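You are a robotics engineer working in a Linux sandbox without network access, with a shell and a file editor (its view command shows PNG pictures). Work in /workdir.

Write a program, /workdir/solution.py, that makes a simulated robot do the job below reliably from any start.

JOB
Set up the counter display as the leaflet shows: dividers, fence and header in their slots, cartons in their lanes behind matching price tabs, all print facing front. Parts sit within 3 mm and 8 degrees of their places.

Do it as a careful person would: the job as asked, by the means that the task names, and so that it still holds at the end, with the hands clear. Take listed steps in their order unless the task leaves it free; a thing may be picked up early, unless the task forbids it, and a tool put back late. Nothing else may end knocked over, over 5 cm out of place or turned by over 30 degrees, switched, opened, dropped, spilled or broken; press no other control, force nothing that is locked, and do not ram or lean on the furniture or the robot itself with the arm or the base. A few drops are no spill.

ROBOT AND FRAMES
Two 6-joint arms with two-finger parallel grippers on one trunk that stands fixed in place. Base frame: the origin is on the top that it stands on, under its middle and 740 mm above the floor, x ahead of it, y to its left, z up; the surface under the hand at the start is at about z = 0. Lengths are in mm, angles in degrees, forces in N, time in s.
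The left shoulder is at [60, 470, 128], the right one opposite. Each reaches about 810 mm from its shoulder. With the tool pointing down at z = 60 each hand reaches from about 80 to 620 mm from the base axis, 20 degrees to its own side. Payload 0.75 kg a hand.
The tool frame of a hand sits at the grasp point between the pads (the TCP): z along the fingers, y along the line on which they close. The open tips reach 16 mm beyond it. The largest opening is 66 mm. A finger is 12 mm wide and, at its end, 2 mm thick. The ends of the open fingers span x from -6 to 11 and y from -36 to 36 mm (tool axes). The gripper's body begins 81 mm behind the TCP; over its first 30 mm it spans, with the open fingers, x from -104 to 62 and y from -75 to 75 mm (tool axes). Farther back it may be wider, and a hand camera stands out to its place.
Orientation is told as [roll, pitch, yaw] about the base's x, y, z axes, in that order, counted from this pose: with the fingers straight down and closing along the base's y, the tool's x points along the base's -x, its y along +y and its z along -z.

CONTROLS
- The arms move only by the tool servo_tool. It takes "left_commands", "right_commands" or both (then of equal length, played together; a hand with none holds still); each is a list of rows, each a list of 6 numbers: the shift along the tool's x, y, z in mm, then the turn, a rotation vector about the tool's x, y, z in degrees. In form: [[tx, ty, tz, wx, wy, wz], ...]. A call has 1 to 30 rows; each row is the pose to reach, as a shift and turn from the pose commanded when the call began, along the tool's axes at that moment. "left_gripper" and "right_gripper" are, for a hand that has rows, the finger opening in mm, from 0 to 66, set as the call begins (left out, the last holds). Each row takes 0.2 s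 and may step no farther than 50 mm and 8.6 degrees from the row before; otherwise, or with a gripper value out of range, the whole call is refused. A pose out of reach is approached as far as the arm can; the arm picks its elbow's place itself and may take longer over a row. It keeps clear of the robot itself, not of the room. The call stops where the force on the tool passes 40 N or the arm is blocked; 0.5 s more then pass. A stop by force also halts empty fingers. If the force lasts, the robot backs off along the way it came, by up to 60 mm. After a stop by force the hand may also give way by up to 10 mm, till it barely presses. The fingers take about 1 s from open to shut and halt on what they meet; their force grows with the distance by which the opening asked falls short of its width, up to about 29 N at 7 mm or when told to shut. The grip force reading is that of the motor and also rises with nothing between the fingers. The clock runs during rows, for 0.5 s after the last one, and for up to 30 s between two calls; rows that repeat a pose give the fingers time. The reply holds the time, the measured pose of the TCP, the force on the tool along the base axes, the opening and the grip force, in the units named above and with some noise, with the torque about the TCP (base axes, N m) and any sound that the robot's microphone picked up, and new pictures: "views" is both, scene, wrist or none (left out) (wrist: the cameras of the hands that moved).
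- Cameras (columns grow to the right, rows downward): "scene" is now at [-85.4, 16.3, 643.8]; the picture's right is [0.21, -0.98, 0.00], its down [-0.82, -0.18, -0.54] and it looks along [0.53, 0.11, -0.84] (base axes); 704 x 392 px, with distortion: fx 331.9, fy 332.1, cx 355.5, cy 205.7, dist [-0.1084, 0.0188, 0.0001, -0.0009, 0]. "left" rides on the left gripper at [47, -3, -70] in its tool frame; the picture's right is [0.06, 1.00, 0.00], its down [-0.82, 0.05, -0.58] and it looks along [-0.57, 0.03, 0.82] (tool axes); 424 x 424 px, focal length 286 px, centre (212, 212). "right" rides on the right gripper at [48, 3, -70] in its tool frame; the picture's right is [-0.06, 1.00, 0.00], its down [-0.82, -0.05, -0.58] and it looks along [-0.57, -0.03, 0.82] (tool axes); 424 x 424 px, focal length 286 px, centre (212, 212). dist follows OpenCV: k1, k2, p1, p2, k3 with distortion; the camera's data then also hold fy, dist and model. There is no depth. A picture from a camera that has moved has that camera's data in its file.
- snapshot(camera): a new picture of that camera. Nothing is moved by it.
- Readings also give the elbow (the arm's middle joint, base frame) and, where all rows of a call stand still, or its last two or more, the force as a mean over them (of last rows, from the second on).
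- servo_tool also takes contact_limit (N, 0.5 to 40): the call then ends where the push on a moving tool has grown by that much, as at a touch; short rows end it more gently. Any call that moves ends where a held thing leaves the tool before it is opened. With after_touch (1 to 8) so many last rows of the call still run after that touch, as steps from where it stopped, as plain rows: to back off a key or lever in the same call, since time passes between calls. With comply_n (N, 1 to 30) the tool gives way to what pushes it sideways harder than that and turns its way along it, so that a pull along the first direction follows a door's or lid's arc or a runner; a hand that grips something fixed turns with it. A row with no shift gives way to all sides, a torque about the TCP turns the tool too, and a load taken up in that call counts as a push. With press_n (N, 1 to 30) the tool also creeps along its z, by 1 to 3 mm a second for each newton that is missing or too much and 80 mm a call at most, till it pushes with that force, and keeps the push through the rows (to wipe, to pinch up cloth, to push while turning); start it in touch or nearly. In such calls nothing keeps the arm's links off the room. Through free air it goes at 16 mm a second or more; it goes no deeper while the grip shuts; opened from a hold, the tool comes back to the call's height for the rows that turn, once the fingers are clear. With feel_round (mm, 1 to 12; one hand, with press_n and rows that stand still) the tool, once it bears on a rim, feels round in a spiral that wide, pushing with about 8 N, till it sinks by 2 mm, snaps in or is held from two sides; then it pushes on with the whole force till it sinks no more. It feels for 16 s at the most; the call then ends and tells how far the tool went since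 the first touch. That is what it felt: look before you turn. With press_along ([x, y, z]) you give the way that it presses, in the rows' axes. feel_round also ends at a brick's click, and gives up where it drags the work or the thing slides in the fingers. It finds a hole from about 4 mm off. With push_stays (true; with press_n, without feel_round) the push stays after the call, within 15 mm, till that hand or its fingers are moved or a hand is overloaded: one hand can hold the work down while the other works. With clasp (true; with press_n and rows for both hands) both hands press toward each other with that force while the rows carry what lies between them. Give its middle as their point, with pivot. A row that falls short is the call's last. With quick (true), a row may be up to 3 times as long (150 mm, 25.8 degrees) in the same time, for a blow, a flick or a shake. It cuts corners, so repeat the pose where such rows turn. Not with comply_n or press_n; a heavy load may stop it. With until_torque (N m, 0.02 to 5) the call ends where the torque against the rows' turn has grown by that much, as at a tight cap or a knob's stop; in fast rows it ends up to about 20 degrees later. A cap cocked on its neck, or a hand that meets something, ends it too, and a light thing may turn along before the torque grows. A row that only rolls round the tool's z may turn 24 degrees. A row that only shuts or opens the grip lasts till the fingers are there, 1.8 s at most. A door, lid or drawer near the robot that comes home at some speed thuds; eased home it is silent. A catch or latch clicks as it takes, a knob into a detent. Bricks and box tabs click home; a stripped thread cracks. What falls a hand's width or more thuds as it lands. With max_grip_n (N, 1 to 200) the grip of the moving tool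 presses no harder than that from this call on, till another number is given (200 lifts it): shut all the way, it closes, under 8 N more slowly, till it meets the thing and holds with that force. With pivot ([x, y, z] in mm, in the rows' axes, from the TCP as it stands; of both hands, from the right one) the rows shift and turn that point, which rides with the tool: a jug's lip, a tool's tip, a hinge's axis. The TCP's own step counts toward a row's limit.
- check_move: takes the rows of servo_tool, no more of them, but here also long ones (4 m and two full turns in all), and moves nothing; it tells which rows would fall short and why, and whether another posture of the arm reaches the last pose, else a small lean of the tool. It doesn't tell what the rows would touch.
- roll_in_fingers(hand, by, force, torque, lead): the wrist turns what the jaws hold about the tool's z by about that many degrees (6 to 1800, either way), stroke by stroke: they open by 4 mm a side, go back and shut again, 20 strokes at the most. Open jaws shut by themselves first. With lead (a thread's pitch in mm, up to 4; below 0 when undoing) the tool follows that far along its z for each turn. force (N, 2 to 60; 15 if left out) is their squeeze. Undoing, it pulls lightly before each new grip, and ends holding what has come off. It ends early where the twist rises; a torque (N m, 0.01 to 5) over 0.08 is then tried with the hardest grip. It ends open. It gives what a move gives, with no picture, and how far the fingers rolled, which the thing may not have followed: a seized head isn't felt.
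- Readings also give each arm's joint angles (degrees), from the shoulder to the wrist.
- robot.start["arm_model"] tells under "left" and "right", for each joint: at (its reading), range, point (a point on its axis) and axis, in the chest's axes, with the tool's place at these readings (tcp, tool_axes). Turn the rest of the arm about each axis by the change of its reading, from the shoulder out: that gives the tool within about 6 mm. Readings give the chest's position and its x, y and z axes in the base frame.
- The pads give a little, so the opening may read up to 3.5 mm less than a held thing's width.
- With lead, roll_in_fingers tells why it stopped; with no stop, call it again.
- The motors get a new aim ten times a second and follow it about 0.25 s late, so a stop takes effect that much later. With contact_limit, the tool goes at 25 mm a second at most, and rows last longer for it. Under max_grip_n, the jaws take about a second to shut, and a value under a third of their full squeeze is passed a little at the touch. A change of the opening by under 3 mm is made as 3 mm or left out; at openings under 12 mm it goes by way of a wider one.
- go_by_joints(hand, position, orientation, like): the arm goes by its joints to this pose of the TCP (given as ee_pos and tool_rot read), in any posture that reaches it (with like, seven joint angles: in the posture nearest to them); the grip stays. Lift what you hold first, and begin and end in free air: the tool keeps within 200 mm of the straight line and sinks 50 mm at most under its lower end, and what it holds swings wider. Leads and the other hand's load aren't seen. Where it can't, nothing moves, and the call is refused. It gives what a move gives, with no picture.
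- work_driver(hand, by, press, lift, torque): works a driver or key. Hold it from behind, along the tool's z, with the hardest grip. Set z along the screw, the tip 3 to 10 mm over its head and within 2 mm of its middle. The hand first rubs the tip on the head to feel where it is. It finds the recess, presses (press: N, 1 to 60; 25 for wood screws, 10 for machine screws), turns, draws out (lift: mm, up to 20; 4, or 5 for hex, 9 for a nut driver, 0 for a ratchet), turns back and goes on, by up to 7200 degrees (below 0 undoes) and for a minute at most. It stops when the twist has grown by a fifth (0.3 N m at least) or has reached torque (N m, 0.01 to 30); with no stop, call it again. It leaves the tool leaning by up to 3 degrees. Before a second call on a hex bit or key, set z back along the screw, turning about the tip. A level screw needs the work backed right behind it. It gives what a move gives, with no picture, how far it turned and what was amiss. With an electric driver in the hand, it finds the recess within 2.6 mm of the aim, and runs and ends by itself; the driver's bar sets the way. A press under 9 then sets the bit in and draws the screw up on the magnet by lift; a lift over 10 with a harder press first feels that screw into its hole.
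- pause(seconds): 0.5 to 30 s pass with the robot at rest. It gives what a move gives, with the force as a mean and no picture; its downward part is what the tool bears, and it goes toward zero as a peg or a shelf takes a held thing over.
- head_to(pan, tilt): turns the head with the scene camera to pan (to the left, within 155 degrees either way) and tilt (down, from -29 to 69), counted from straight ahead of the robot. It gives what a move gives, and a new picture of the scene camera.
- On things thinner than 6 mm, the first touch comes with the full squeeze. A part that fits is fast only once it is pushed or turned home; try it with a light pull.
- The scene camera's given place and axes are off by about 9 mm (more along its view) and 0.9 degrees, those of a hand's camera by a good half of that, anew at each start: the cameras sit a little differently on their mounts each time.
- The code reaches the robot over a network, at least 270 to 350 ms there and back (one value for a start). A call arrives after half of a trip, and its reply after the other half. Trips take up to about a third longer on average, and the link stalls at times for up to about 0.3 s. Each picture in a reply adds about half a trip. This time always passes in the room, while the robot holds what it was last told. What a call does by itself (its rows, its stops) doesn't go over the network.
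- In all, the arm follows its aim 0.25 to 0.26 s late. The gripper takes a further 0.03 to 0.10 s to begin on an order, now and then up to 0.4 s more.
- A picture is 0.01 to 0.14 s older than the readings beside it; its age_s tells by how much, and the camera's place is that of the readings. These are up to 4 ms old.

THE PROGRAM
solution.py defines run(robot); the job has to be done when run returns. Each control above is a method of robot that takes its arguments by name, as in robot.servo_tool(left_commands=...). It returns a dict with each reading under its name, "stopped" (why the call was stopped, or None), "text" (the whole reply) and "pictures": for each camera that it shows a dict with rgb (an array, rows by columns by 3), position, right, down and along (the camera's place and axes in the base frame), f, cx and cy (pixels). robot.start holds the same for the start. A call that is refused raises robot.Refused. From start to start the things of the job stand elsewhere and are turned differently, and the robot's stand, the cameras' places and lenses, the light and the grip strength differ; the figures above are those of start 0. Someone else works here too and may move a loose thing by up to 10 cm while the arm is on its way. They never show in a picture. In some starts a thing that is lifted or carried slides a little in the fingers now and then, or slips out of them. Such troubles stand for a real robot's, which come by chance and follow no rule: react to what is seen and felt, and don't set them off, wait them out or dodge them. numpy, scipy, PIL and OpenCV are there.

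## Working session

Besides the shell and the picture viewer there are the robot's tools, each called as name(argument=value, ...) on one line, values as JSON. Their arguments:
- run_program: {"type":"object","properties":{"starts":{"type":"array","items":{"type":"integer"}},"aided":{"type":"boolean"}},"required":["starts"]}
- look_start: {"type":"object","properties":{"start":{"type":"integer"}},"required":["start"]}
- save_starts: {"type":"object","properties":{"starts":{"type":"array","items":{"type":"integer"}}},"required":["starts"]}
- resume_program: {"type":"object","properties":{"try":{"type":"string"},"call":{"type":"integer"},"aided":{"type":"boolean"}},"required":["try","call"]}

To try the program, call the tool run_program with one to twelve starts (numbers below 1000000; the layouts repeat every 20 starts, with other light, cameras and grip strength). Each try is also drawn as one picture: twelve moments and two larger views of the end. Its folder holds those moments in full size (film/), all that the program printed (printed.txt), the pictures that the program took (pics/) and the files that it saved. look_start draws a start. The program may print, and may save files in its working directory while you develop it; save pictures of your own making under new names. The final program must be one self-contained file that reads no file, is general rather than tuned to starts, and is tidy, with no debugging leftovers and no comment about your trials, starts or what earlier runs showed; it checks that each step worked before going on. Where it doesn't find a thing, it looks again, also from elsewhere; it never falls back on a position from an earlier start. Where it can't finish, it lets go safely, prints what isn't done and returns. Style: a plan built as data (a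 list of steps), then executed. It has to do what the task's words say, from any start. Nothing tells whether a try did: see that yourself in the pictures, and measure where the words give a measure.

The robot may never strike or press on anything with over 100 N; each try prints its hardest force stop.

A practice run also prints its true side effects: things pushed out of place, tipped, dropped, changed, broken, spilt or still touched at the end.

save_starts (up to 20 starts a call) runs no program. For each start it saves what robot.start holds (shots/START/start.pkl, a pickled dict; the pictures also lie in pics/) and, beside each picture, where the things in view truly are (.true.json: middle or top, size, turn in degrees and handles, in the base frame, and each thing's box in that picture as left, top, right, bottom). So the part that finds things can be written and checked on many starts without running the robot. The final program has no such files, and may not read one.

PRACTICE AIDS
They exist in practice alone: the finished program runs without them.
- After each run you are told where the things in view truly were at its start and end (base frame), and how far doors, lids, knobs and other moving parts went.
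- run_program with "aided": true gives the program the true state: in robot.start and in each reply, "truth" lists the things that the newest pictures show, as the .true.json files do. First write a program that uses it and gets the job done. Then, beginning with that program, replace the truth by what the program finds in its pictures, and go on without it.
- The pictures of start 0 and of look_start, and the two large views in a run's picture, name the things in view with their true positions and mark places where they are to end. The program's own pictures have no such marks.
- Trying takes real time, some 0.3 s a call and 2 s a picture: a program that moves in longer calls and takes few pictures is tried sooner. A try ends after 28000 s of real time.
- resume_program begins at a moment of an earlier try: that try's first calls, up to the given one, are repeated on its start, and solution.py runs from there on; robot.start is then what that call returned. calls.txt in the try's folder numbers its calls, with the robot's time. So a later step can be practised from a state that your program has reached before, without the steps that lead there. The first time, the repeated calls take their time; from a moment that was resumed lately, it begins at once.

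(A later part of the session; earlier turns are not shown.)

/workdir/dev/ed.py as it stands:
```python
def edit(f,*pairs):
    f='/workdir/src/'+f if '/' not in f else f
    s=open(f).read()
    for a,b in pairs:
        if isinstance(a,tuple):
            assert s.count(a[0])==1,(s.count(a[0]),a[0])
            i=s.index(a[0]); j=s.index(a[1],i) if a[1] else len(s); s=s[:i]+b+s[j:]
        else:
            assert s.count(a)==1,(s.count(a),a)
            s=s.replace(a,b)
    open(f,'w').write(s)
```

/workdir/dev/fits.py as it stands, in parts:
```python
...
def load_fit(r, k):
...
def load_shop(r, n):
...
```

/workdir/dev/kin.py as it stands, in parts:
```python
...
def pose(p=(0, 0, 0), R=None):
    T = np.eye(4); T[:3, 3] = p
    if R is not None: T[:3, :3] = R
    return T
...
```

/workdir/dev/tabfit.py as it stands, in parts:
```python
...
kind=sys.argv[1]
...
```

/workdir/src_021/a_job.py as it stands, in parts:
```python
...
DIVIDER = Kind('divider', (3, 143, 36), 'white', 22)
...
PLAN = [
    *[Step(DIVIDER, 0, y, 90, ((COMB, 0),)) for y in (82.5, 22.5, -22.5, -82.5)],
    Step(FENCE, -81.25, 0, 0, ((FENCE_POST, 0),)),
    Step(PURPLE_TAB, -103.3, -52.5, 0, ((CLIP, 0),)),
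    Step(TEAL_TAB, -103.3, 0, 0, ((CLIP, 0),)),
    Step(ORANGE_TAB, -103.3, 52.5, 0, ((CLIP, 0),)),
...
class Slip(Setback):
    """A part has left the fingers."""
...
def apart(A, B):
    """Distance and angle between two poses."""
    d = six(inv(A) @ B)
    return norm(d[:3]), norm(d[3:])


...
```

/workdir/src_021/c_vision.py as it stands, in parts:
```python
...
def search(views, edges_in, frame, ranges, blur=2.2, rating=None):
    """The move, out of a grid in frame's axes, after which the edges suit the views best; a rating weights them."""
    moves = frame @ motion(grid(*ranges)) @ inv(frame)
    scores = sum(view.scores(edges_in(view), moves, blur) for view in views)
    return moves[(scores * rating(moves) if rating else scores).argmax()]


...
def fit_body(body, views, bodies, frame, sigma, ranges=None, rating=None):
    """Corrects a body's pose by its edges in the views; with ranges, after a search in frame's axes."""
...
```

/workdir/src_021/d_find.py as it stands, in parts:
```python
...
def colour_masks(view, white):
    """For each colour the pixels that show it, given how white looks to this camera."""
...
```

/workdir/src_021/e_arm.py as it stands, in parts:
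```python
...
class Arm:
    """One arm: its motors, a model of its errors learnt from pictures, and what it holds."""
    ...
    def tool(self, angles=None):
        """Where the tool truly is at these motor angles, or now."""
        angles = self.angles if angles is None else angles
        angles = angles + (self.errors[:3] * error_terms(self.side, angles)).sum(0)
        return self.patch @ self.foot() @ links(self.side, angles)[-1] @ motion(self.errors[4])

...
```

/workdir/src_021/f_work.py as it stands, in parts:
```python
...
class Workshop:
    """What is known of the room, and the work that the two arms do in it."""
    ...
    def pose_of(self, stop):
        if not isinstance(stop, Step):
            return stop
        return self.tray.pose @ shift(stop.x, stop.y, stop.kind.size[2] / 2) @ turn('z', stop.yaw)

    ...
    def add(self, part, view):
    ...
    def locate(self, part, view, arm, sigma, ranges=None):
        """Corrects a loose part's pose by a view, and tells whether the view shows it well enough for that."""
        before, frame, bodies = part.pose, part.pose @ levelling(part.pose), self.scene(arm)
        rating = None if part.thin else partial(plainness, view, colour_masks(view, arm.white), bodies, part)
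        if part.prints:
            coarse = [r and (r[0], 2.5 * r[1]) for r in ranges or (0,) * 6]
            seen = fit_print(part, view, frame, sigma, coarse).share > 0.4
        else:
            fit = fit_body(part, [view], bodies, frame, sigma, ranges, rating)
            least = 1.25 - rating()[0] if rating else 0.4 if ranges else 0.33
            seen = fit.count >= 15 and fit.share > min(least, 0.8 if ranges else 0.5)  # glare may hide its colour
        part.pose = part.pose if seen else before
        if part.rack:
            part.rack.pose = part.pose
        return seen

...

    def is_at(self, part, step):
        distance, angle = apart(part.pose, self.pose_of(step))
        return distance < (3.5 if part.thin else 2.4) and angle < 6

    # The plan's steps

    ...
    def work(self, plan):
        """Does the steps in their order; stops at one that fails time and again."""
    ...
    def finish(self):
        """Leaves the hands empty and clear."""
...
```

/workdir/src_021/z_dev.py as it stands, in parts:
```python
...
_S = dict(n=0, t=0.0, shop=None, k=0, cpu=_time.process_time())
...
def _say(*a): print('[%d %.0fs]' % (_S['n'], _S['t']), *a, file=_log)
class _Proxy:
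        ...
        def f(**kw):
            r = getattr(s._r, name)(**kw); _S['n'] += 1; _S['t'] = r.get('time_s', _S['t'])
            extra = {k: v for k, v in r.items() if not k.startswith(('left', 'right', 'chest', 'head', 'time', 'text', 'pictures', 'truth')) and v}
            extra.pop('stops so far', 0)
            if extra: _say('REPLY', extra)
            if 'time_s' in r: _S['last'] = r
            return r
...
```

View /workdir/pics/f.png

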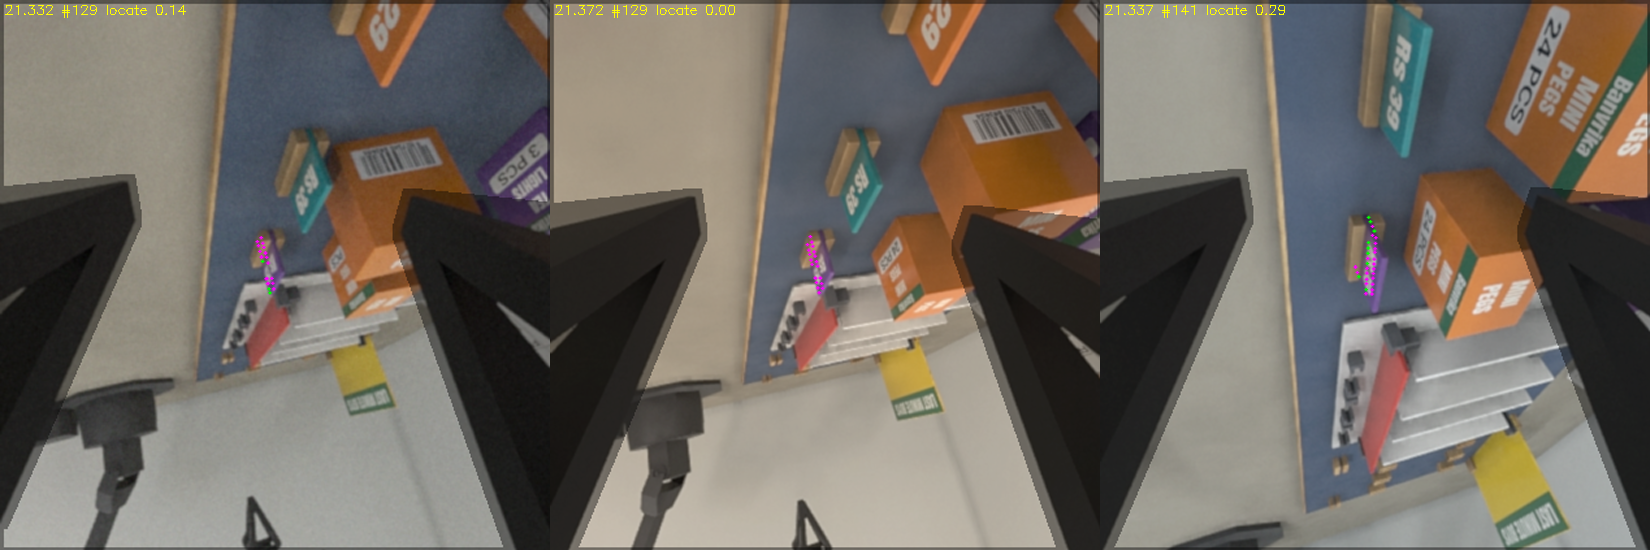

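```bash
cd /workdir/dev; cat > w6.py <<'E'
from fits import *
import re, collections
R=collections.defaultdict(list)
for d0 in sorted(sum((glob.glob('/workdir/runs/%03d_*'%int(r)) for r in sys.argv[1:]),[])):
    r='%d.%s'%(int(d0[14:17]),d0.split('start')[1]); side='left'
    for l in open(d0+'/trace.txt'):
        m=re.search(r"LEG .* \('(\w+)'",l)
        if m: side=m[1]
        m=re.match(r'\[(\d+) .*#(\d+) body locate ([a-z ]+tab) ([\d.]+) (\d+)',l)
        if not m: continue
        d,views,bodies,tg=load_fit(r,int(m[2])); p=tg[0]; frame,sigma,ranges=d['args']
        if not ranges: continue
        w=load_shop(r,max(n for n in [int(f.split('shop')[1][:-4]) for f in glob.glob(d0+'/shop*.pkl')] if n<=d['n']))
        v=views[0]; masks=colour_masks(v,w.arms[side=='right'].white); out=[]
        pl=partial(plainness,v,masks,bodies,p)
        for rating in (None,pl,lambda mv: 0.3+pl(mv)):
            p.pose=d['before']; f=fit_body(p,views,bodies,frame,sigma,ranges,rating); out+=[f.share,pl()[0]]
        R[m[3]].append(out)
        if min(out[::2])<0.55: print(r,m[2],m[3],np.round(out,2),'dist %.0f'%norm(v.pose[:3,3]-p.pose[:3,3]),'down %.2f'%v.pose[2,2])
for k,v in R.items(): print(k,len(v),np.mean(v,0).round(2),np.min(v,0).round(2))
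E
python w6.py 19 20 21
```

```text
19.222 165 teal tab [0.56 1.   0.53 1.   0.56 1.  ] dist 152 down -0.79
19.232 169 teal tab [0.53 0.92 0.53 0.92 0.53 0.92] dist 149 down -0.79
19.239 145 teal tab [0.49 0.94 0.49 0.94 0.49 0.94] dist 152 down -0.79
20.263 145 teal tab [0.54 0.96 0.53 0.96 0.53 0.96] dist 155 down -0.77
20.264 145 teal tab [0.52 0.95 0.52 0.95 0.52 0.95] dist 153 down -0.79
20.269 165 teal tab [0.52 0.96 0.52 0.96 0.52 0.96] dist 150 down -0.76
20.272 178 teal tab [0.55 0.94 0.55 0.94 0.55 0.94] dist 151 down -0.79
20.274 150 teal tab [0.48 0.93 0.48 0.93 0.48 0.93] dist 152 down -0.76
20.292 197 teal tab [0.55 0.95 0.55 0.95 0.55 0.95] dist 151 down -0.79
21.321 157 teal tab [0.53 0.99 0.53 0.99 0.53 0.99] dist 151 down -0.79
21.325 173 teal tab [0.54 1.   0.54 1.   0.54 1.  ] dist 150 down -0.79
21.332 129 purple tab [0.32 0.   0.77 0.87 0.77 0.87] dist 251 down -0.36
21.337 141 purple tab [0.33 0.28 1.   0.83 1.   0.83] dist 184 down -0.64
21.337 186 orange tab [0.54 0.93 0.59 0.93 0.54 0.93] dist 155 down -0.76
21.339 151 teal tab [0.54 0.9  0.54 0.9  0.54 0.9 ] dist 150 down -0.79
21.352 196 teal tab [0.54 0.96 0.54 0.96 0.54 0.96] dist 151 down -0.79
21.372 129 purple tab [0.41 0.   0.77 0.9  0.77 0.9 ] dist 252 down -0.37
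purple tab 78 [0.92 0.84 0.94 0.87 0.94 0.87] [0.32 0.   0.63 0.4  0.63 0.4 ]
teal tab 73 [0.71 0.89 0.71 0.89 0.71 0.89] [0.48 0.53 0.48 0.53 0.48 0.53]
orange tab 72 [0.77 0.92 0.77 0.92 0.77 0.92] [0.54 0.82 0.58 0.83 0.54 0.83]
```

```bash
cd /workdir/dev; cat > w7.py <<'E'
from fits import *
import re, collections
R=collections.defaultdict(list)
for d0 in sorted(sum((glob.glob('/workdir/runs/%03d_*'%int(r)) for r in sys.argv[1:]),[])):
    r='%d.%s'%(int(d0[14:17]),d0.split('start')[1]); side='left'
    for l in open(d0+'/trace.txt'):
        m=re.search(r"LEG .* \('(\w+)'",l)
        if m: side=m[1]
        m=re.match(r'\[(\d+) .*#(\d+) body locate ([a-z ]+) ([\d.]+) (\d+)',l)
        if not m or 'tab' in m[3]: continue
        d,views,bodies,tg=load_fit(r,int(m[2])); p=tg[0]; frame,sigma,ranges=d['args']
        if not ranges: continue
        w=load_shop(r,max(n for n in [int(f.split('shop')[1][:-4]) for f in glob.glob(d0+'/shop*.pkl')] if n<=d['n']))
        v=views[0]; masks=colour_masks(v,w.arms[side=='right'].white); out=[]; poses=[]
        pl=partial(plainness,v,masks,bodies,p)
        for rating in (None if p.thin else pl,lambda mv: 0.1+pl(mv)):
            p.pose=d['before']; f=fit_body(p,views,bodies,frame,sigma,ranges,rating); out+=[f.share,pl()[0]]; poses.append(p.pose)
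        R[m[3]].append(out)
        if max(apart(*poses))>0.8 or min(out[::2])<0.45: print(r,m[2],m[3],np.round(out,2),np.round(apart(*poses),1))
for k,v in R.items(): print(k,len(v),np.mean(v,0).round(2),np.min(v,0).round(2))
E
time python w7.py 20 21
```

```text
20.271 195 tea light carton [0.04 0.27 0.02 0.19] [6.2 7.8]
20.272 416 header [0.39 0.99 0.4  0.98] [0.1 0. ]
20.274 197 tea light carton [0. 0. 0. 0.] [7.1 0.8]
20.278 285 straw carton [0.38 0.89 0.38 0.89] [0. 0.]
20.312 266 tea light carton [0.02 0.18 0.02 0.18] [0. 0.]
21.329 208 tea light carton [0.27 0.   0.22 0.  ] [24.   0.3]
21.339 105 fence [0.96 0.85 0.92 0.86] [4.  0.6]
divider 96 [0.94 0.65 0.94 0.65] [0.82 0.   0.81 0.  ]
fence 24 [0.9  0.91 0.89 0.91] [0.7  0.83 0.7  0.83]
tea light carton 197 [0.81 0.95 0.81 0.95] [0. 0. 0. 0.]
peg carton 145 [0.92 1.   0.92 1.  ] [0.58 0.94 0.58 0.94]
straw carton 109 [0.72 0.91 0.72 0.91] [0.38 0.88 0.38 0.88]
header 48 [0.85 0.99 0.85 0.99] [0.39 0.97 0.4  0.97]
real	7m56.532s
user	7m18.195s
sys	0m16.306s
```

```bash
cd /workdir/dev; python - <<'E'
from ed import edit
edit('f_work.py',
("""        rating = None if part.thin else partial(plainness, view, colour_masks(view, arm.white), bodies, part)
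""","""        rating = partial(plainness, view, colour_masks(view, arm.white), bodies, part) if part.marks else None
"""),
("""            least = 1.25 - rating()[0] if rating else 0.4 if ranges else 0.33
""","""            least = 1.25 - rating()[0] if not part.thin else 0.4 if ranges else 0.33
"""))
E
for d in ../runs/021_*; do echo -n "${d##*start}: "; awk '/feel/{n++} /PLACED/{printf "%d ", n; n=0}' $d/trace.txt; echo; done; ./tr 21.322 140 | awk '/PICKED header/{p=1} p' | grep -v -E "face_on|tray_in" | cut -c1-140 | head -48
```

```text
320: 1 1 1 1 1 2 1 1 0 0 0 0 0 0 1 1 2 
321: 1 2 1 1 1 1 1 2 0 1 0 1 0 0 0 0 2 
322: 1 2 1 1 1 1 1 1 0 0 0 0 0 0 0 3 7 
325: 1 1 1 1 3 1 1 1 0 0 0 0 0 0 0 0 5 
326: 1 1 1 1 2 1 1 1 0 0 0 0 0 0 1 0 1 
329: 1 1 1 1 1 1 1 1 0 0 0 0 0 0 0 0 1 
332: 1 1 1 1 1 1 1 1 0 0 0 0 0 0 0 0 1 
333: 1 1 1 1 2 1 1 1 1 0 0 0 0 0 0 0 1 
337: 2 1 1 1 1 1 1 1 0 0 0 0 0 0 2 0 1 
339: 1 1 1 1 1 1 1 1 1 0 0 0 0 0 5 0 1 
352: 1 1 2 1 4 1 1 2 0 0 0 0 0 3 0 0 3 
372: 1 1 1 1 1 1 1 1 0 0 0 0 0 0 1 0 2 
[641 1432s] PICKED header right 2.0 False
[645 1442s] #347 cam sight 0.7 90 [0.1 -0.3 0.5 0.0 0.0 0.1]
[646 1442s] #348 cam sight 0.7 264 [0.4 -0.5 -0.1 -0.1 0.0 -0.1]
[646 1442s] #349 body fit_thin header 0.7 232 moved [-1.7 0.9 -3.2 0.1 0.0 -0.7] at [83.9 -1.4 123.0 -0.3 -0.9 0.2]
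[649 1447s] settle right [0.5 0.1 -0.0 0.0 -0.1 -0.2]
[651 1461s] feel right [2.3 0.6 8.0 0.8 -0.2 -0.5] F [0.3 -0.6 10.]
[652 1461s] #352 cam sight 0.6 91 [0.1 0.0 0.4 0.0 0.0 0.1]
[653 1461s] #353 cam sight 0.7 239 [-0.0 -0.0 -0.1 -0.0 0.0 -0.0]
[653 1461s] #354 body fit_thin header 0.6 161 moved [-2.7 1.3 0.3 -0.4 0.8 -0.4] at [83.6 2.5 111.1 -0.1 -0.0 -0.0]
[655 1465s] glide right [-1.6 1.3 1.3 0.1 0.1 0.2] F [-4.4 -2.8 -1.6]
[656 1465s] #357 cam sight 0.7 62 [0.0 0.1 0.0 0.0 0.0 -0.0]
[657 1465s] #358 cam sight 0.7 254 [0.0 -0.0 -0.0 -0.0 -0.0 0.0]
[657 1465s] #360 body fit_thin header 0.7 196 moved [-2.7 -0.5 1.6 0.4 -0.2 -0.1] at [83.3 2.7 117.4 0.1 -0.3 0.0]
[659 1469s] settle right [-0.4 -0.4 0.4 0.0 -0.0 -0.0]
[661 1483s] feel right [2.2 0.8 8.7 0.9 -0.2 -0.3] F [-2.3 -3. 8.5]
[662 1483s] #363 cam sight 0.7 92 [-0.0 0.1 0.5 0.0 0. -0.0]
[663 1483s] #364 cam sight 0.7 241 [-0.0 -0.1 0.0 -0.0 -0.0 -0.0]
[663 1483s] #366 body fit_thin header 0.6 143 moved [-3.7 0.8 1.5 -0.4 0.9 -0.0] at [84.0 4.1 111.2 -0.1 0.1 -0.1]
[665 1487s] glide right [-0.6 0.1 0.8 -0.0 0.0 0.2] F [-3.8 -2.5 -2.2]
[666 1487s] #369 cam sight 0.7 87 [-0.1 0.2 0.1 0.0 -0.0 0.0]
[667 1487s] #370 cam sight 0.7 252 [-0.0 -0.0 0.0 0. 0. -0.0]
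[667 1487s] #371 body fit_thin header 0.6 159 moved [-3.2 -0.4 1.8 0.4 -0.4 -0.0] at [84.6 3.3 117.6 0.0 -0.2 -0.1]
[671 1494s] settle right [-0.5 0.9 -0.8 0.1 0.3 0.3]
[673 1508s] feel right [0.5 -0.3 8.7 0.7 -0.7 -0.1] F [5. 2.9 3.6]
[674 1508s] #374 cam sight 0.7 93 [-0.3 -0.0 0.1 0.0 -0.0 0.0]
[675 1508s] #375 cam sight 0.7 245 [-0.0 -0.2 -0.0 -0.0 0.0 0.]
[675 1508s] #377 body fit_thin header 0.6 178 moved [-0.0 0.0 -0.4 0.0 0.7 -0.0] at [83.6 -1.4 110.9 -0.1 -0.8 -0.2]
[678 1524s] feel right [-2.2 2.2 6.7 0.8 -0.9 0.3] F [1.3 2. 4.5]
[679 1524s] #380 cam sight 0.6 63 [0.1 -0.1 0.1 -0. -0. -0.1]
[680 1524s] #381 cam sight 0.6 240 [0.0 -0.1 -0.0 -0.0 -0.0 0.0]
[680 1524s] #383 body fit_thin header 0.7 152 moved [-2.6 -1.1 1.8 0.1 4.4 -0.3] at [82.7 0.9 104.8 -3.8 -1.1 0.6]
[682 1529s] glide right [0.2 -0.5 -0.5 0.0 -0.2 -0.2] F [1.2 0.1 -1.9]
[683 1529s] #386 cam sight 0.6 100 [-0.0 0.0 -0.1 0.0 0.0 0.0]
[684 1529s] #387 cam sight 0.7 248 [0.1 -0.1 -0.0 -0.0 -0.0 0.0]
[684 1529s] #389 body fit_thin header 0.8 210 moved [-2.6 0.1 1.5 0.0 0.1 0.2] at [83.5 -1.0 122.0 -4.1 -1.3 0.2]
[686 1534s] settle right [0.5 -0.5 0.8 -0.1 -0.0 0.0]
[688 1548s] feel right [1.8 0.4 8.8 1.3 -0.5 -0.7] F [1.5 -0.7 9.7]
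[689 1548s] #392 cam sight 0.5 75 [0.1 -0.3 0.6 -0.1 -0.0 0.1]
[690 1548s] #393 cam sight 0.7 247 [-0.0 -0.2 -0.0 -0.0 -0.0 0.]
[690 1548s] #395 body fit_thin header 0.7 142 moved [-1.8 -0.3 1.3 -1.3 1.8 -0.1] at [84.6 2.1 110.3 -0.6 0.7 0.2]
[692 1552s] glide right [-1.6 0.1 -1.5 0.0 0.0 -0.1] F [1.7 1.3 -1.5]
[693 1552s] #398 cam sight 0.6 82 [-0.0 -0.0 0.4 0. -0. -0.0]
[694 1552s] #399 cam sight 0.7 251 [0.0 -0.1 -0.0 -0.0 -0.0 -0.0]
[694 1552s] #401 body fit_thin header 0.8 177 moved [-1.7 0.1 0.6 0.9 -0.7 0.2] at [84.3 1.8 115.9 -0.0 0.1 -0.6]
[696 1557s] settle right [-0.3 0.2 0.7 -0. -0.0 -0.3]
[698 1570s] feel right [1.0 0.6 8.7 1.4 -0.4 -0.3] F [0.5 0.4 7.1]
[699 1570s] #404 cam sight 0.6 80 [0.0 -0.0 0.2 -0.0 0.0 0.0]
[700 1570s] #405 cam sight 0.7 253 [-0.0 -0.0 -0.0 -0.0 0.0 0.0]
```

```bash
cd /workdir/dev; cat > w8.py <<'E'
from fits import *
import re
for name in ('header','fence'):
  print(name)
  for d0 in sorted(sum((glob.glob('/workdir/runs/%03d_*'%int(r)) for r in sys.argv[1:]),[])):
    rows=[];feels=0
    for l in open(d0+'/trace.txt'):
        m=re.search(r'#(\d+) body (fit_thin|face_on) %s ([\d.]+) (\d+) .* at \[(.*)\]'%name,l)
        if m:
            v=np.array(m[5].split(),float)
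            if m[2]=='fit_thin': h=v
            else: rows.append((h[0]-(82.3 if name=='header' else -81.25),h[1],v[1],h[2],int(m[4]),m[1]))
        feels+=('feel' in l)
        if 'PICKED' in l: feels=0
        if re.search(r'PLACED \d+ '+name,l): break
    ins=[r for r in rows if r[3]<(100 if name=='header' else 33)]
    print(d0[-3:],feels,' '.join('(x%.1f y%.1f>%.1f n%d)'%(r[0],r[1],r[2],r[4]) for r in (ins[-3:-1] if name=='fence' else ins[-2:])),ins[-2][5])
E
python w8.py 21
```

```text
header
320 2 (x0.0 y-1.0>0.9 n42) (x1.3 y-0.8>-0.2 n67) 353
321 2 (x0.3 y-0.3>-0.1 n53) (x1.2 y-0.7>-0.0 n81) 379
322 7 (x-0.1 y1.6>-0.4 n47) (x0.1 y1.3>0.2 n74) 426
325 5 (x1.9 y-0.3>-1.1 n48) (x1.0 y0.0>-0.8 n85) 408
326 1 (x0.5 y1.2>0.4 n49) (x1.1 y0.7>0.2 n92) 367
329 1 (x0.6 y1.0>0.1 n47) (x-0.6 y0.0>0.3 n104) 335
332 1 (x0.4 y-0.5>-0.8 n12) (x0.6 y-0.8>-0.3 n42) 365
333 1 (x0.2 y-0.5>0.9 n45) (x0.2 y-0.1>-0.1 n72) 365
337 1 (x0.6 y0.9>0.5 n43) (x0.8 y0.7>0.4 n68) 350
339 1 (x0.1 y0.7>0.2 n48) (x1.0 y0.4>0.0 n86) 364
352 1 (x2.2 y-1.2>-0.9 n15) (x1.5 y-1.7>-1.7 n49) 459
372 2 (x0.6 y-1.5>0.1 n71) (x0.3 y-1.3>0.1 n109) 370
fence
320 1 (x0.3 y-0.2>-0.3 n7) (x-0.0 y-0.1>0.7 n7) 121
321 1 (x-0.2 y-0.5>-0.1 n13) (x0.0 y0.3>1.0 n7) 127
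322 1 (x-0.0 y-0.5>-0.4 n12) (x-0.4 y-0.2>0.1 n10) 129
325 3 (x0.8 y0.1>0.2 n14) (x1.3 y0.5>1.2 n6) 142
326 2 (x-0.3 y-0.3>-0.3 n9) (x0.7 y0.3>2.5 n10) 131
329 1 (x-0.7 y-0.2>-0.5 n10) (x0.4 y0.4>1.0 n8) 120
332 1 (x0.4 y1.7>1.4 n12) (x1.1 y-1.9>-0.1 n7) 119
333 2 (x-0.2 y-0.3>-0.6 n10) (x-0.1 y-0.2>-2.1 n7) 132
337 1 (x-0.1 y-0.1>-0.6 n10) (x0.5 y0.5>0.2 n6) 131
339 1 (x-0.2 y0.3>0.6 n12) (x-0.5 y-0.4>0.5 n9) 122
352 4 (x0.5 y1.2>0.7 n9) (x0.6 y0.7>-0.1 n5) 166
372 1 (x-0.1 y-0.1>-0.3 n18) (x-0.1 y-0.3>1.3 n11) 119
```

```bash
cd /workdir/dev; python - <<'E'
from ed import edit
edit('f_work.py',
("""    def is_at(self, part, step):
        distance, angle = apart(part.pose, self.pose_of(step))
        return distance < (3.5 if part.thin else 2.4) and angle < 6
""","""    def is_at(self, part, step):
        \"\"\"Whether a part is in its place. A thin part is either snug in its slot or over 6 mm off.\"\"\"
        distance, angle = apart(part.pose, self.pose_of(step))
        return distance < (4.5 if part.thin else 2.4) and angle < 6
"""))
E
for d in ../runs/0{0,1,2}*; do case $d in *017_*) continue;; esac; [ -f $d/trace.txt ] && awk -v d=${d##*/} '/PICKED|LEG/{if($0~/PICKED/)n++} /SETBACK .*slipped/{sub(/.*SETBACK the /,""); sub(/ slipped.*/,""); printf "%s:%s@%d ", d, $0, n}' $d/trace.txt; done | sed 's/_start/./g' | fold -w 200; echo; grep -l "PLACED 16" ../runs/*/trace.txt | wc -l
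```

```text
014.100:tea light carton@0 014.132:fence@0 014.132:tea light carton@0 014.133:header@0 015.143:divider@0 015.144:tea light carton@0 015.144:tea light carton@0 015.145:tea light carton@0 015.149:tea li
ght carton@0 015.149:tea light carton@0 016.164:orange tab@0 016.166:teal tab@0 016.167:peg carton@0 016.173:tea light carton@0 018.200:tea light carton@9 018.213:divider@4 018.214:tea light carton@11
 018.218:tea light carton@14 020.260:purple tab@6 020.265:peg carton@15 020.269:peg carton@13 021.326:tea light carton@14 021.329:peg carton@11 
62
```

```bash
cd /workdir/dev; cat drop_tail.py; cat ../build.sh; for r in 18.213 20.260 21.326 21.329 20.265 20.269; do echo == $r; ./tr $r 130 | grep -B3 -m1 "SETBACK.*slipped" | cut -c1-130;  ./tr $r 130 | grep -E "INSPECTED|LIFT|RIGHT|SETBACK" | cut -c1-130 | head -6; done
```

```text
_send0, _dropped = Arm.send, set()
def _send(self, poses, **o):
    part = self.load
    if part and part.thin and part.kind not in _dropped and _sys._getframe(2).f_code.co_name == 'travel' and len(poses) > 6:
        if part.kind is not DIVIDER or _rng.random() < 0.4 or len(_S['shop'].placed) == 3:
            _dropped.add(part.kind); k = int(len(poses) * _rng.uniform(0.35, 0.65)); sign = _rng.choice([-1, 1])
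            _send0(self, poses[:k] + [poses[k - 1] @ turn('x', sign * a) for a in (6, 12)], **o)
            self.load = None; _say('DROP', part.kind.name, part.pose[:3, 3])
            _send0(self, [self.aim] * 3, **{self.side + '_gripper': 30})
            _send0(self, [self.aim @ turn('x', -sign * 6), poses[k - 1], poses[k]]); part.pose = self.tool() @ inv(self.grip)
            raise Slip(part)
    return _send0(self, poses, **o)
Arm.send = _send
TRIES = 8
def _run(robot):
    global _rng
    _rng = np.random.default_rng(int(robot.start['pictures']['scene']['rgb'].sum()))
    shop = Workshop(robot)
    shop.work(PLAN[:4])
    for step in PLAN[4:8]:
        shop.work([step])
        if any(arm.load for arm in shop.arms): shop.finish()
    shop.finish(); print([PLAN.index(step) for step in shop.placed])
#!/bin/bash
# build.sh [final] [extra python]
cd /workdir
if [ "$1" = final ]; then cat src/[a-y]_*.py > solution.py; else cat src/[a-z]_*.py > solution.py; echo "$1" >> solution.py; fi
python -c "import ast;ast.parse(open('solution.py').read())" && wc -l solution.py
== 18.213
[138 329s] glide right [-1. -1.0 0.6 0.0 -0.3 -0.1] F [0.4 1.4 -2.2]
[138 329s] PICKED divider right 2.0 False
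[139 331s] REPLY {'stopped': 'stopped in row 5 (right hand): the held thing left the tool; the commanded pose is now the measured 
[139 331s] SETBACK the divider slipped out of the fingers
[139 331s] SETBACK the divider slipped out of the fingers
[154 369s] INSPECTED divider [384.8 -322.3 30.] [[-0.0, -1.0, 0.0], [1.0, -0.0, 0.0], [0.0, 0.0, 1.0]]
[573 1264s] SETBACK the straw carton is off its place
[633 1385s] SETBACK the straw carton has shifted in the fingers
[636 1392s] SETBACK the straw carton has shifted in the fingers
[659 1473s] INSPECTED straw carton [171.2 5.8 47.5] [[1.0, -0.03, 0.0], [0.03, 1.0, 0.0], [0.0, 0.0, 1.0]]
== 20.260
[210 500s] glide left [-0.8 2.5 -0.7 0.3 0.1 0.3] F [-0.1 0.3 -3.]
[210 500s] PICKED purple tab left 1.9 False
[211 503s] REPLY {'stopped': 'stopped in row 5 (left hand): the held thing left the tool; the commanded pose is now the measured o
[211 503s] SETBACK the purple tab slipped out of the fingers
[211 503s] SETBACK the purple tab slipped out of the fingers
[235 580s] INSPECTED purple tab [185.2 179.7 17.6] [[-0.3, 0.0, 0.9], [0.02, -1.0, 0.0], [0.95, 0.02, 0.3]]
[235 580s] LIFT purple tab left 12 True [17. 0. -3.] [0. 1. 0.] 0
== 21.326
[426 937s] glide right [-0.0 -1.2 -4.8 -0.1 -0.0 -0.1] F [0.2 0.5 -3.1]
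[426 937s] PICKED tea light carton right 53.4 False
[427 940s] REPLY {'stopped': 'stopped in row 6 (right hand): the held thing left the tool; the commanded pose is now the measured 
[427 940s] SETBACK the tea light carton slipped out of the fingers
[427 940s] SETBACK the tea light carton slipped out of the fingers
[450 1020s] INSPECTED tea light carton [173. 0.3 29.] [[1.0, -0.01, 0.0], [0.01, 1.0, 0.0], [0.0, 0.0, 1.0]]
== 21.329
[422 984s] settle left [-0.5 0.3 0.7 0.0 0.0 0.2]
[424 987s] #242 body locate peg carton P0.9 moved [0.6 0.2 1.4 -0. -0.0 0.2] at [-32.5 169.4 22.9 0.2 -0.0 1.0]
[425 990s] REPLY {'stopped': 'stopped in row 8 (left hand): the held thing left the tool; the commanded pose is now the measured o
[425 990s] SETBACK the peg carton slipped out of the fingers
[331 793s] SETBACK the tea light carton is not where it was
[349 848s] INSPECTED tea light carton [371.6 175.9 41.] [[0.97, 0.26, 0.0], [-0.26, 0.97, 0.0], [0.0, 0.0, 1.0]]
[425 990s] SETBACK the peg carton slipped out of the fingers
[445 1048s] INSPECTED peg carton [246.9 170.1 41.] [[1.0, -0.01, 0.0], [0.01, 1.0, 0.0], [0.0, 0.0, 1.0]]
== 20.265
[452 992s] glide left [0.3 -0.3 -4.6 0.2 0.0 0.0] F [0.1 -0.8 -2.5]
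[452 992s] PICKED peg carton left 53.1 False
[453 995s] REPLY {'stopped': 'stopped in row 6 (left hand): the held thing left the tool; the commanded pose is now the measured o
[453 995s] SETBACK the peg carton slipped out of the fingers
[453 995s] SETBACK the peg carton slipped out of the fingers
[473 1053s] INSPECTED peg carton [290.5 134.0 41.] [[-0.5, 0.87, 0.0], [-0.87, -0.5, 0.0], [0.0, 0.0, 1.0]]
[709 1571s] SETBACK the header is off its place
== 20.269
[494 1100s] settle left [0.6 0.5 -0.3 -0.0 0.2 -0.1]
[496 1103s] #288 body locate peg carton P0.9 moved [0.6 -0.0 0.4 0. -0. 0.1] at [-32.3 345.8 23.9 0.2 -0.0 3.2]
[497 1106s] REPLY {'stopped': 'stopped in row 8 (left hand): the held thing left the tool; the commanded pose is now the measured 
[497 1106s] SETBACK the peg carton slipped out of the fingers
[497 1106s] SETBACK the peg carton slipped out of the fingers
[513 1146s] INSPECTED peg carton [261.4 345.5 41.] [[1.0, 0.04, 0.0], [-0.04, 1.0, 0.0], [0.0, 0.0, 1.0]]
```

```bash
cd /workdir/dev; ./tr 14.133 150 | grep -B4 -A3 -m1 "SETBACK.*header slipped" | cut -c1-150; python - <<'E'
import cv2,glob
f=sorted(glob.glob('/workdir/runs/014_start133/film/*.png'))[-1]; im=cv2.imread(f); print(f,im.shape); cv2.imwrite('/workdir/pics/f.png',cv2.resize(im,None,fx=1.6,fy=1.6,interpolation=cv2.INTER_CUBIC))
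E
```

```text
[557 1167s] #256 cam sight 0.8 82 [-0. 0.1 0.2 0.0 0.0 0.0]
[558 1167s] #257 cam sight 0.8 145 [-0.2 -0.3 -0.4 -0.0 0.0 -0.0]
[558 1167s] #258 body measure header 0.1 36 moved [-7.5 0.1 5.7 1.1 1.0 -0.0] at [85.6 9.2 103.8 -0.7 -0.6 -1.2]
[558 1167s] #259 body measure header 0.3 133 moved [0.7 1.5 10.1 -0.1 -5.9 -0.9] at [83.7 12.9 95.9 6.2 -0.2 0.2]
[559 1172s] SETBACK the header slipped out of the fingers
[563 1184s] #260 body tray_in tray 0.7 122 moved [0.0 0.0 0. 0. -0. -0.0] at [353.6 18.1 17.6 0. -0. 0.0]
[563 1184s] LEG header ('left', 'final', 12, 'yaw -90 tilt -38') cpu 87
[565 1190s] #261 body locate header 0.3 112 moved [9.5 -2.6 -0.0 -0.0 -1.0 4.0] at [92.9 12.1 80.4 6.5 -1.3 4.1]
/workdir/runs/014_start133/film/11_1212s.png (400, 640, 3)
```

View /workdir/pics/f.png

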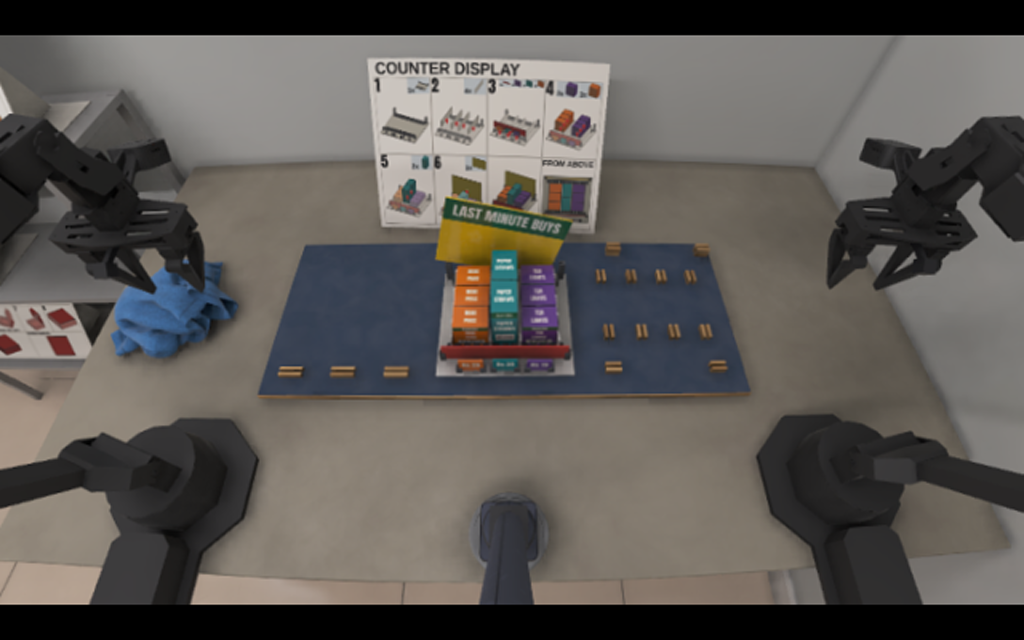

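```bash
cd /workdir; cat > dev/drop2_tail.py <<'E'
_send0, _dropped = Arm.send, set()
def _send(self, poses, **o):
    part = self.load
    if part and part.thin and part.kind not in _dropped and _sys._getframe(2).f_code.co_name == 'travel' and len(poses) > 6:
        if part.kind is not DIVIDER or _rng.random() < 0.4 or len(_S['shop'].placed) == 3:
            _dropped.add(part.kind); k = int(_rng.integers(2, 6))
            _send0(self, poses[:k], **o)
            self.load = None; _say('DROP', part.kind.name, part.pose[:3, 3])
            _send0(self, [self.aim, self.aim, poses[k]], **{self.side + '_gripper': 14})
            part.pose = self.tool() @ inv(self.grip)
            raise Slip(part)
    return _send0(self, poses, **o)
Arm.send = _send
TRIES = 8
def _run(robot):
    global _rng
    _rng = np.random.default_rng(int(robot.start['pictures']['scene']['rgb'].sum()))
    shop = Workshop(robot)
    shop.work(PLAN[:4])
    for step in PLAN[4:8] + PLAN[-1:]:
        shop.work([step])
        if any(arm.load for arm in shop.arms): shop.finish()
    shop.finish(); print([PLAN.index(step) for step in shop.placed])
E
./build.sh "$(cat dev/drop2_tail.py)"
```

```text
2084 solution.py
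```

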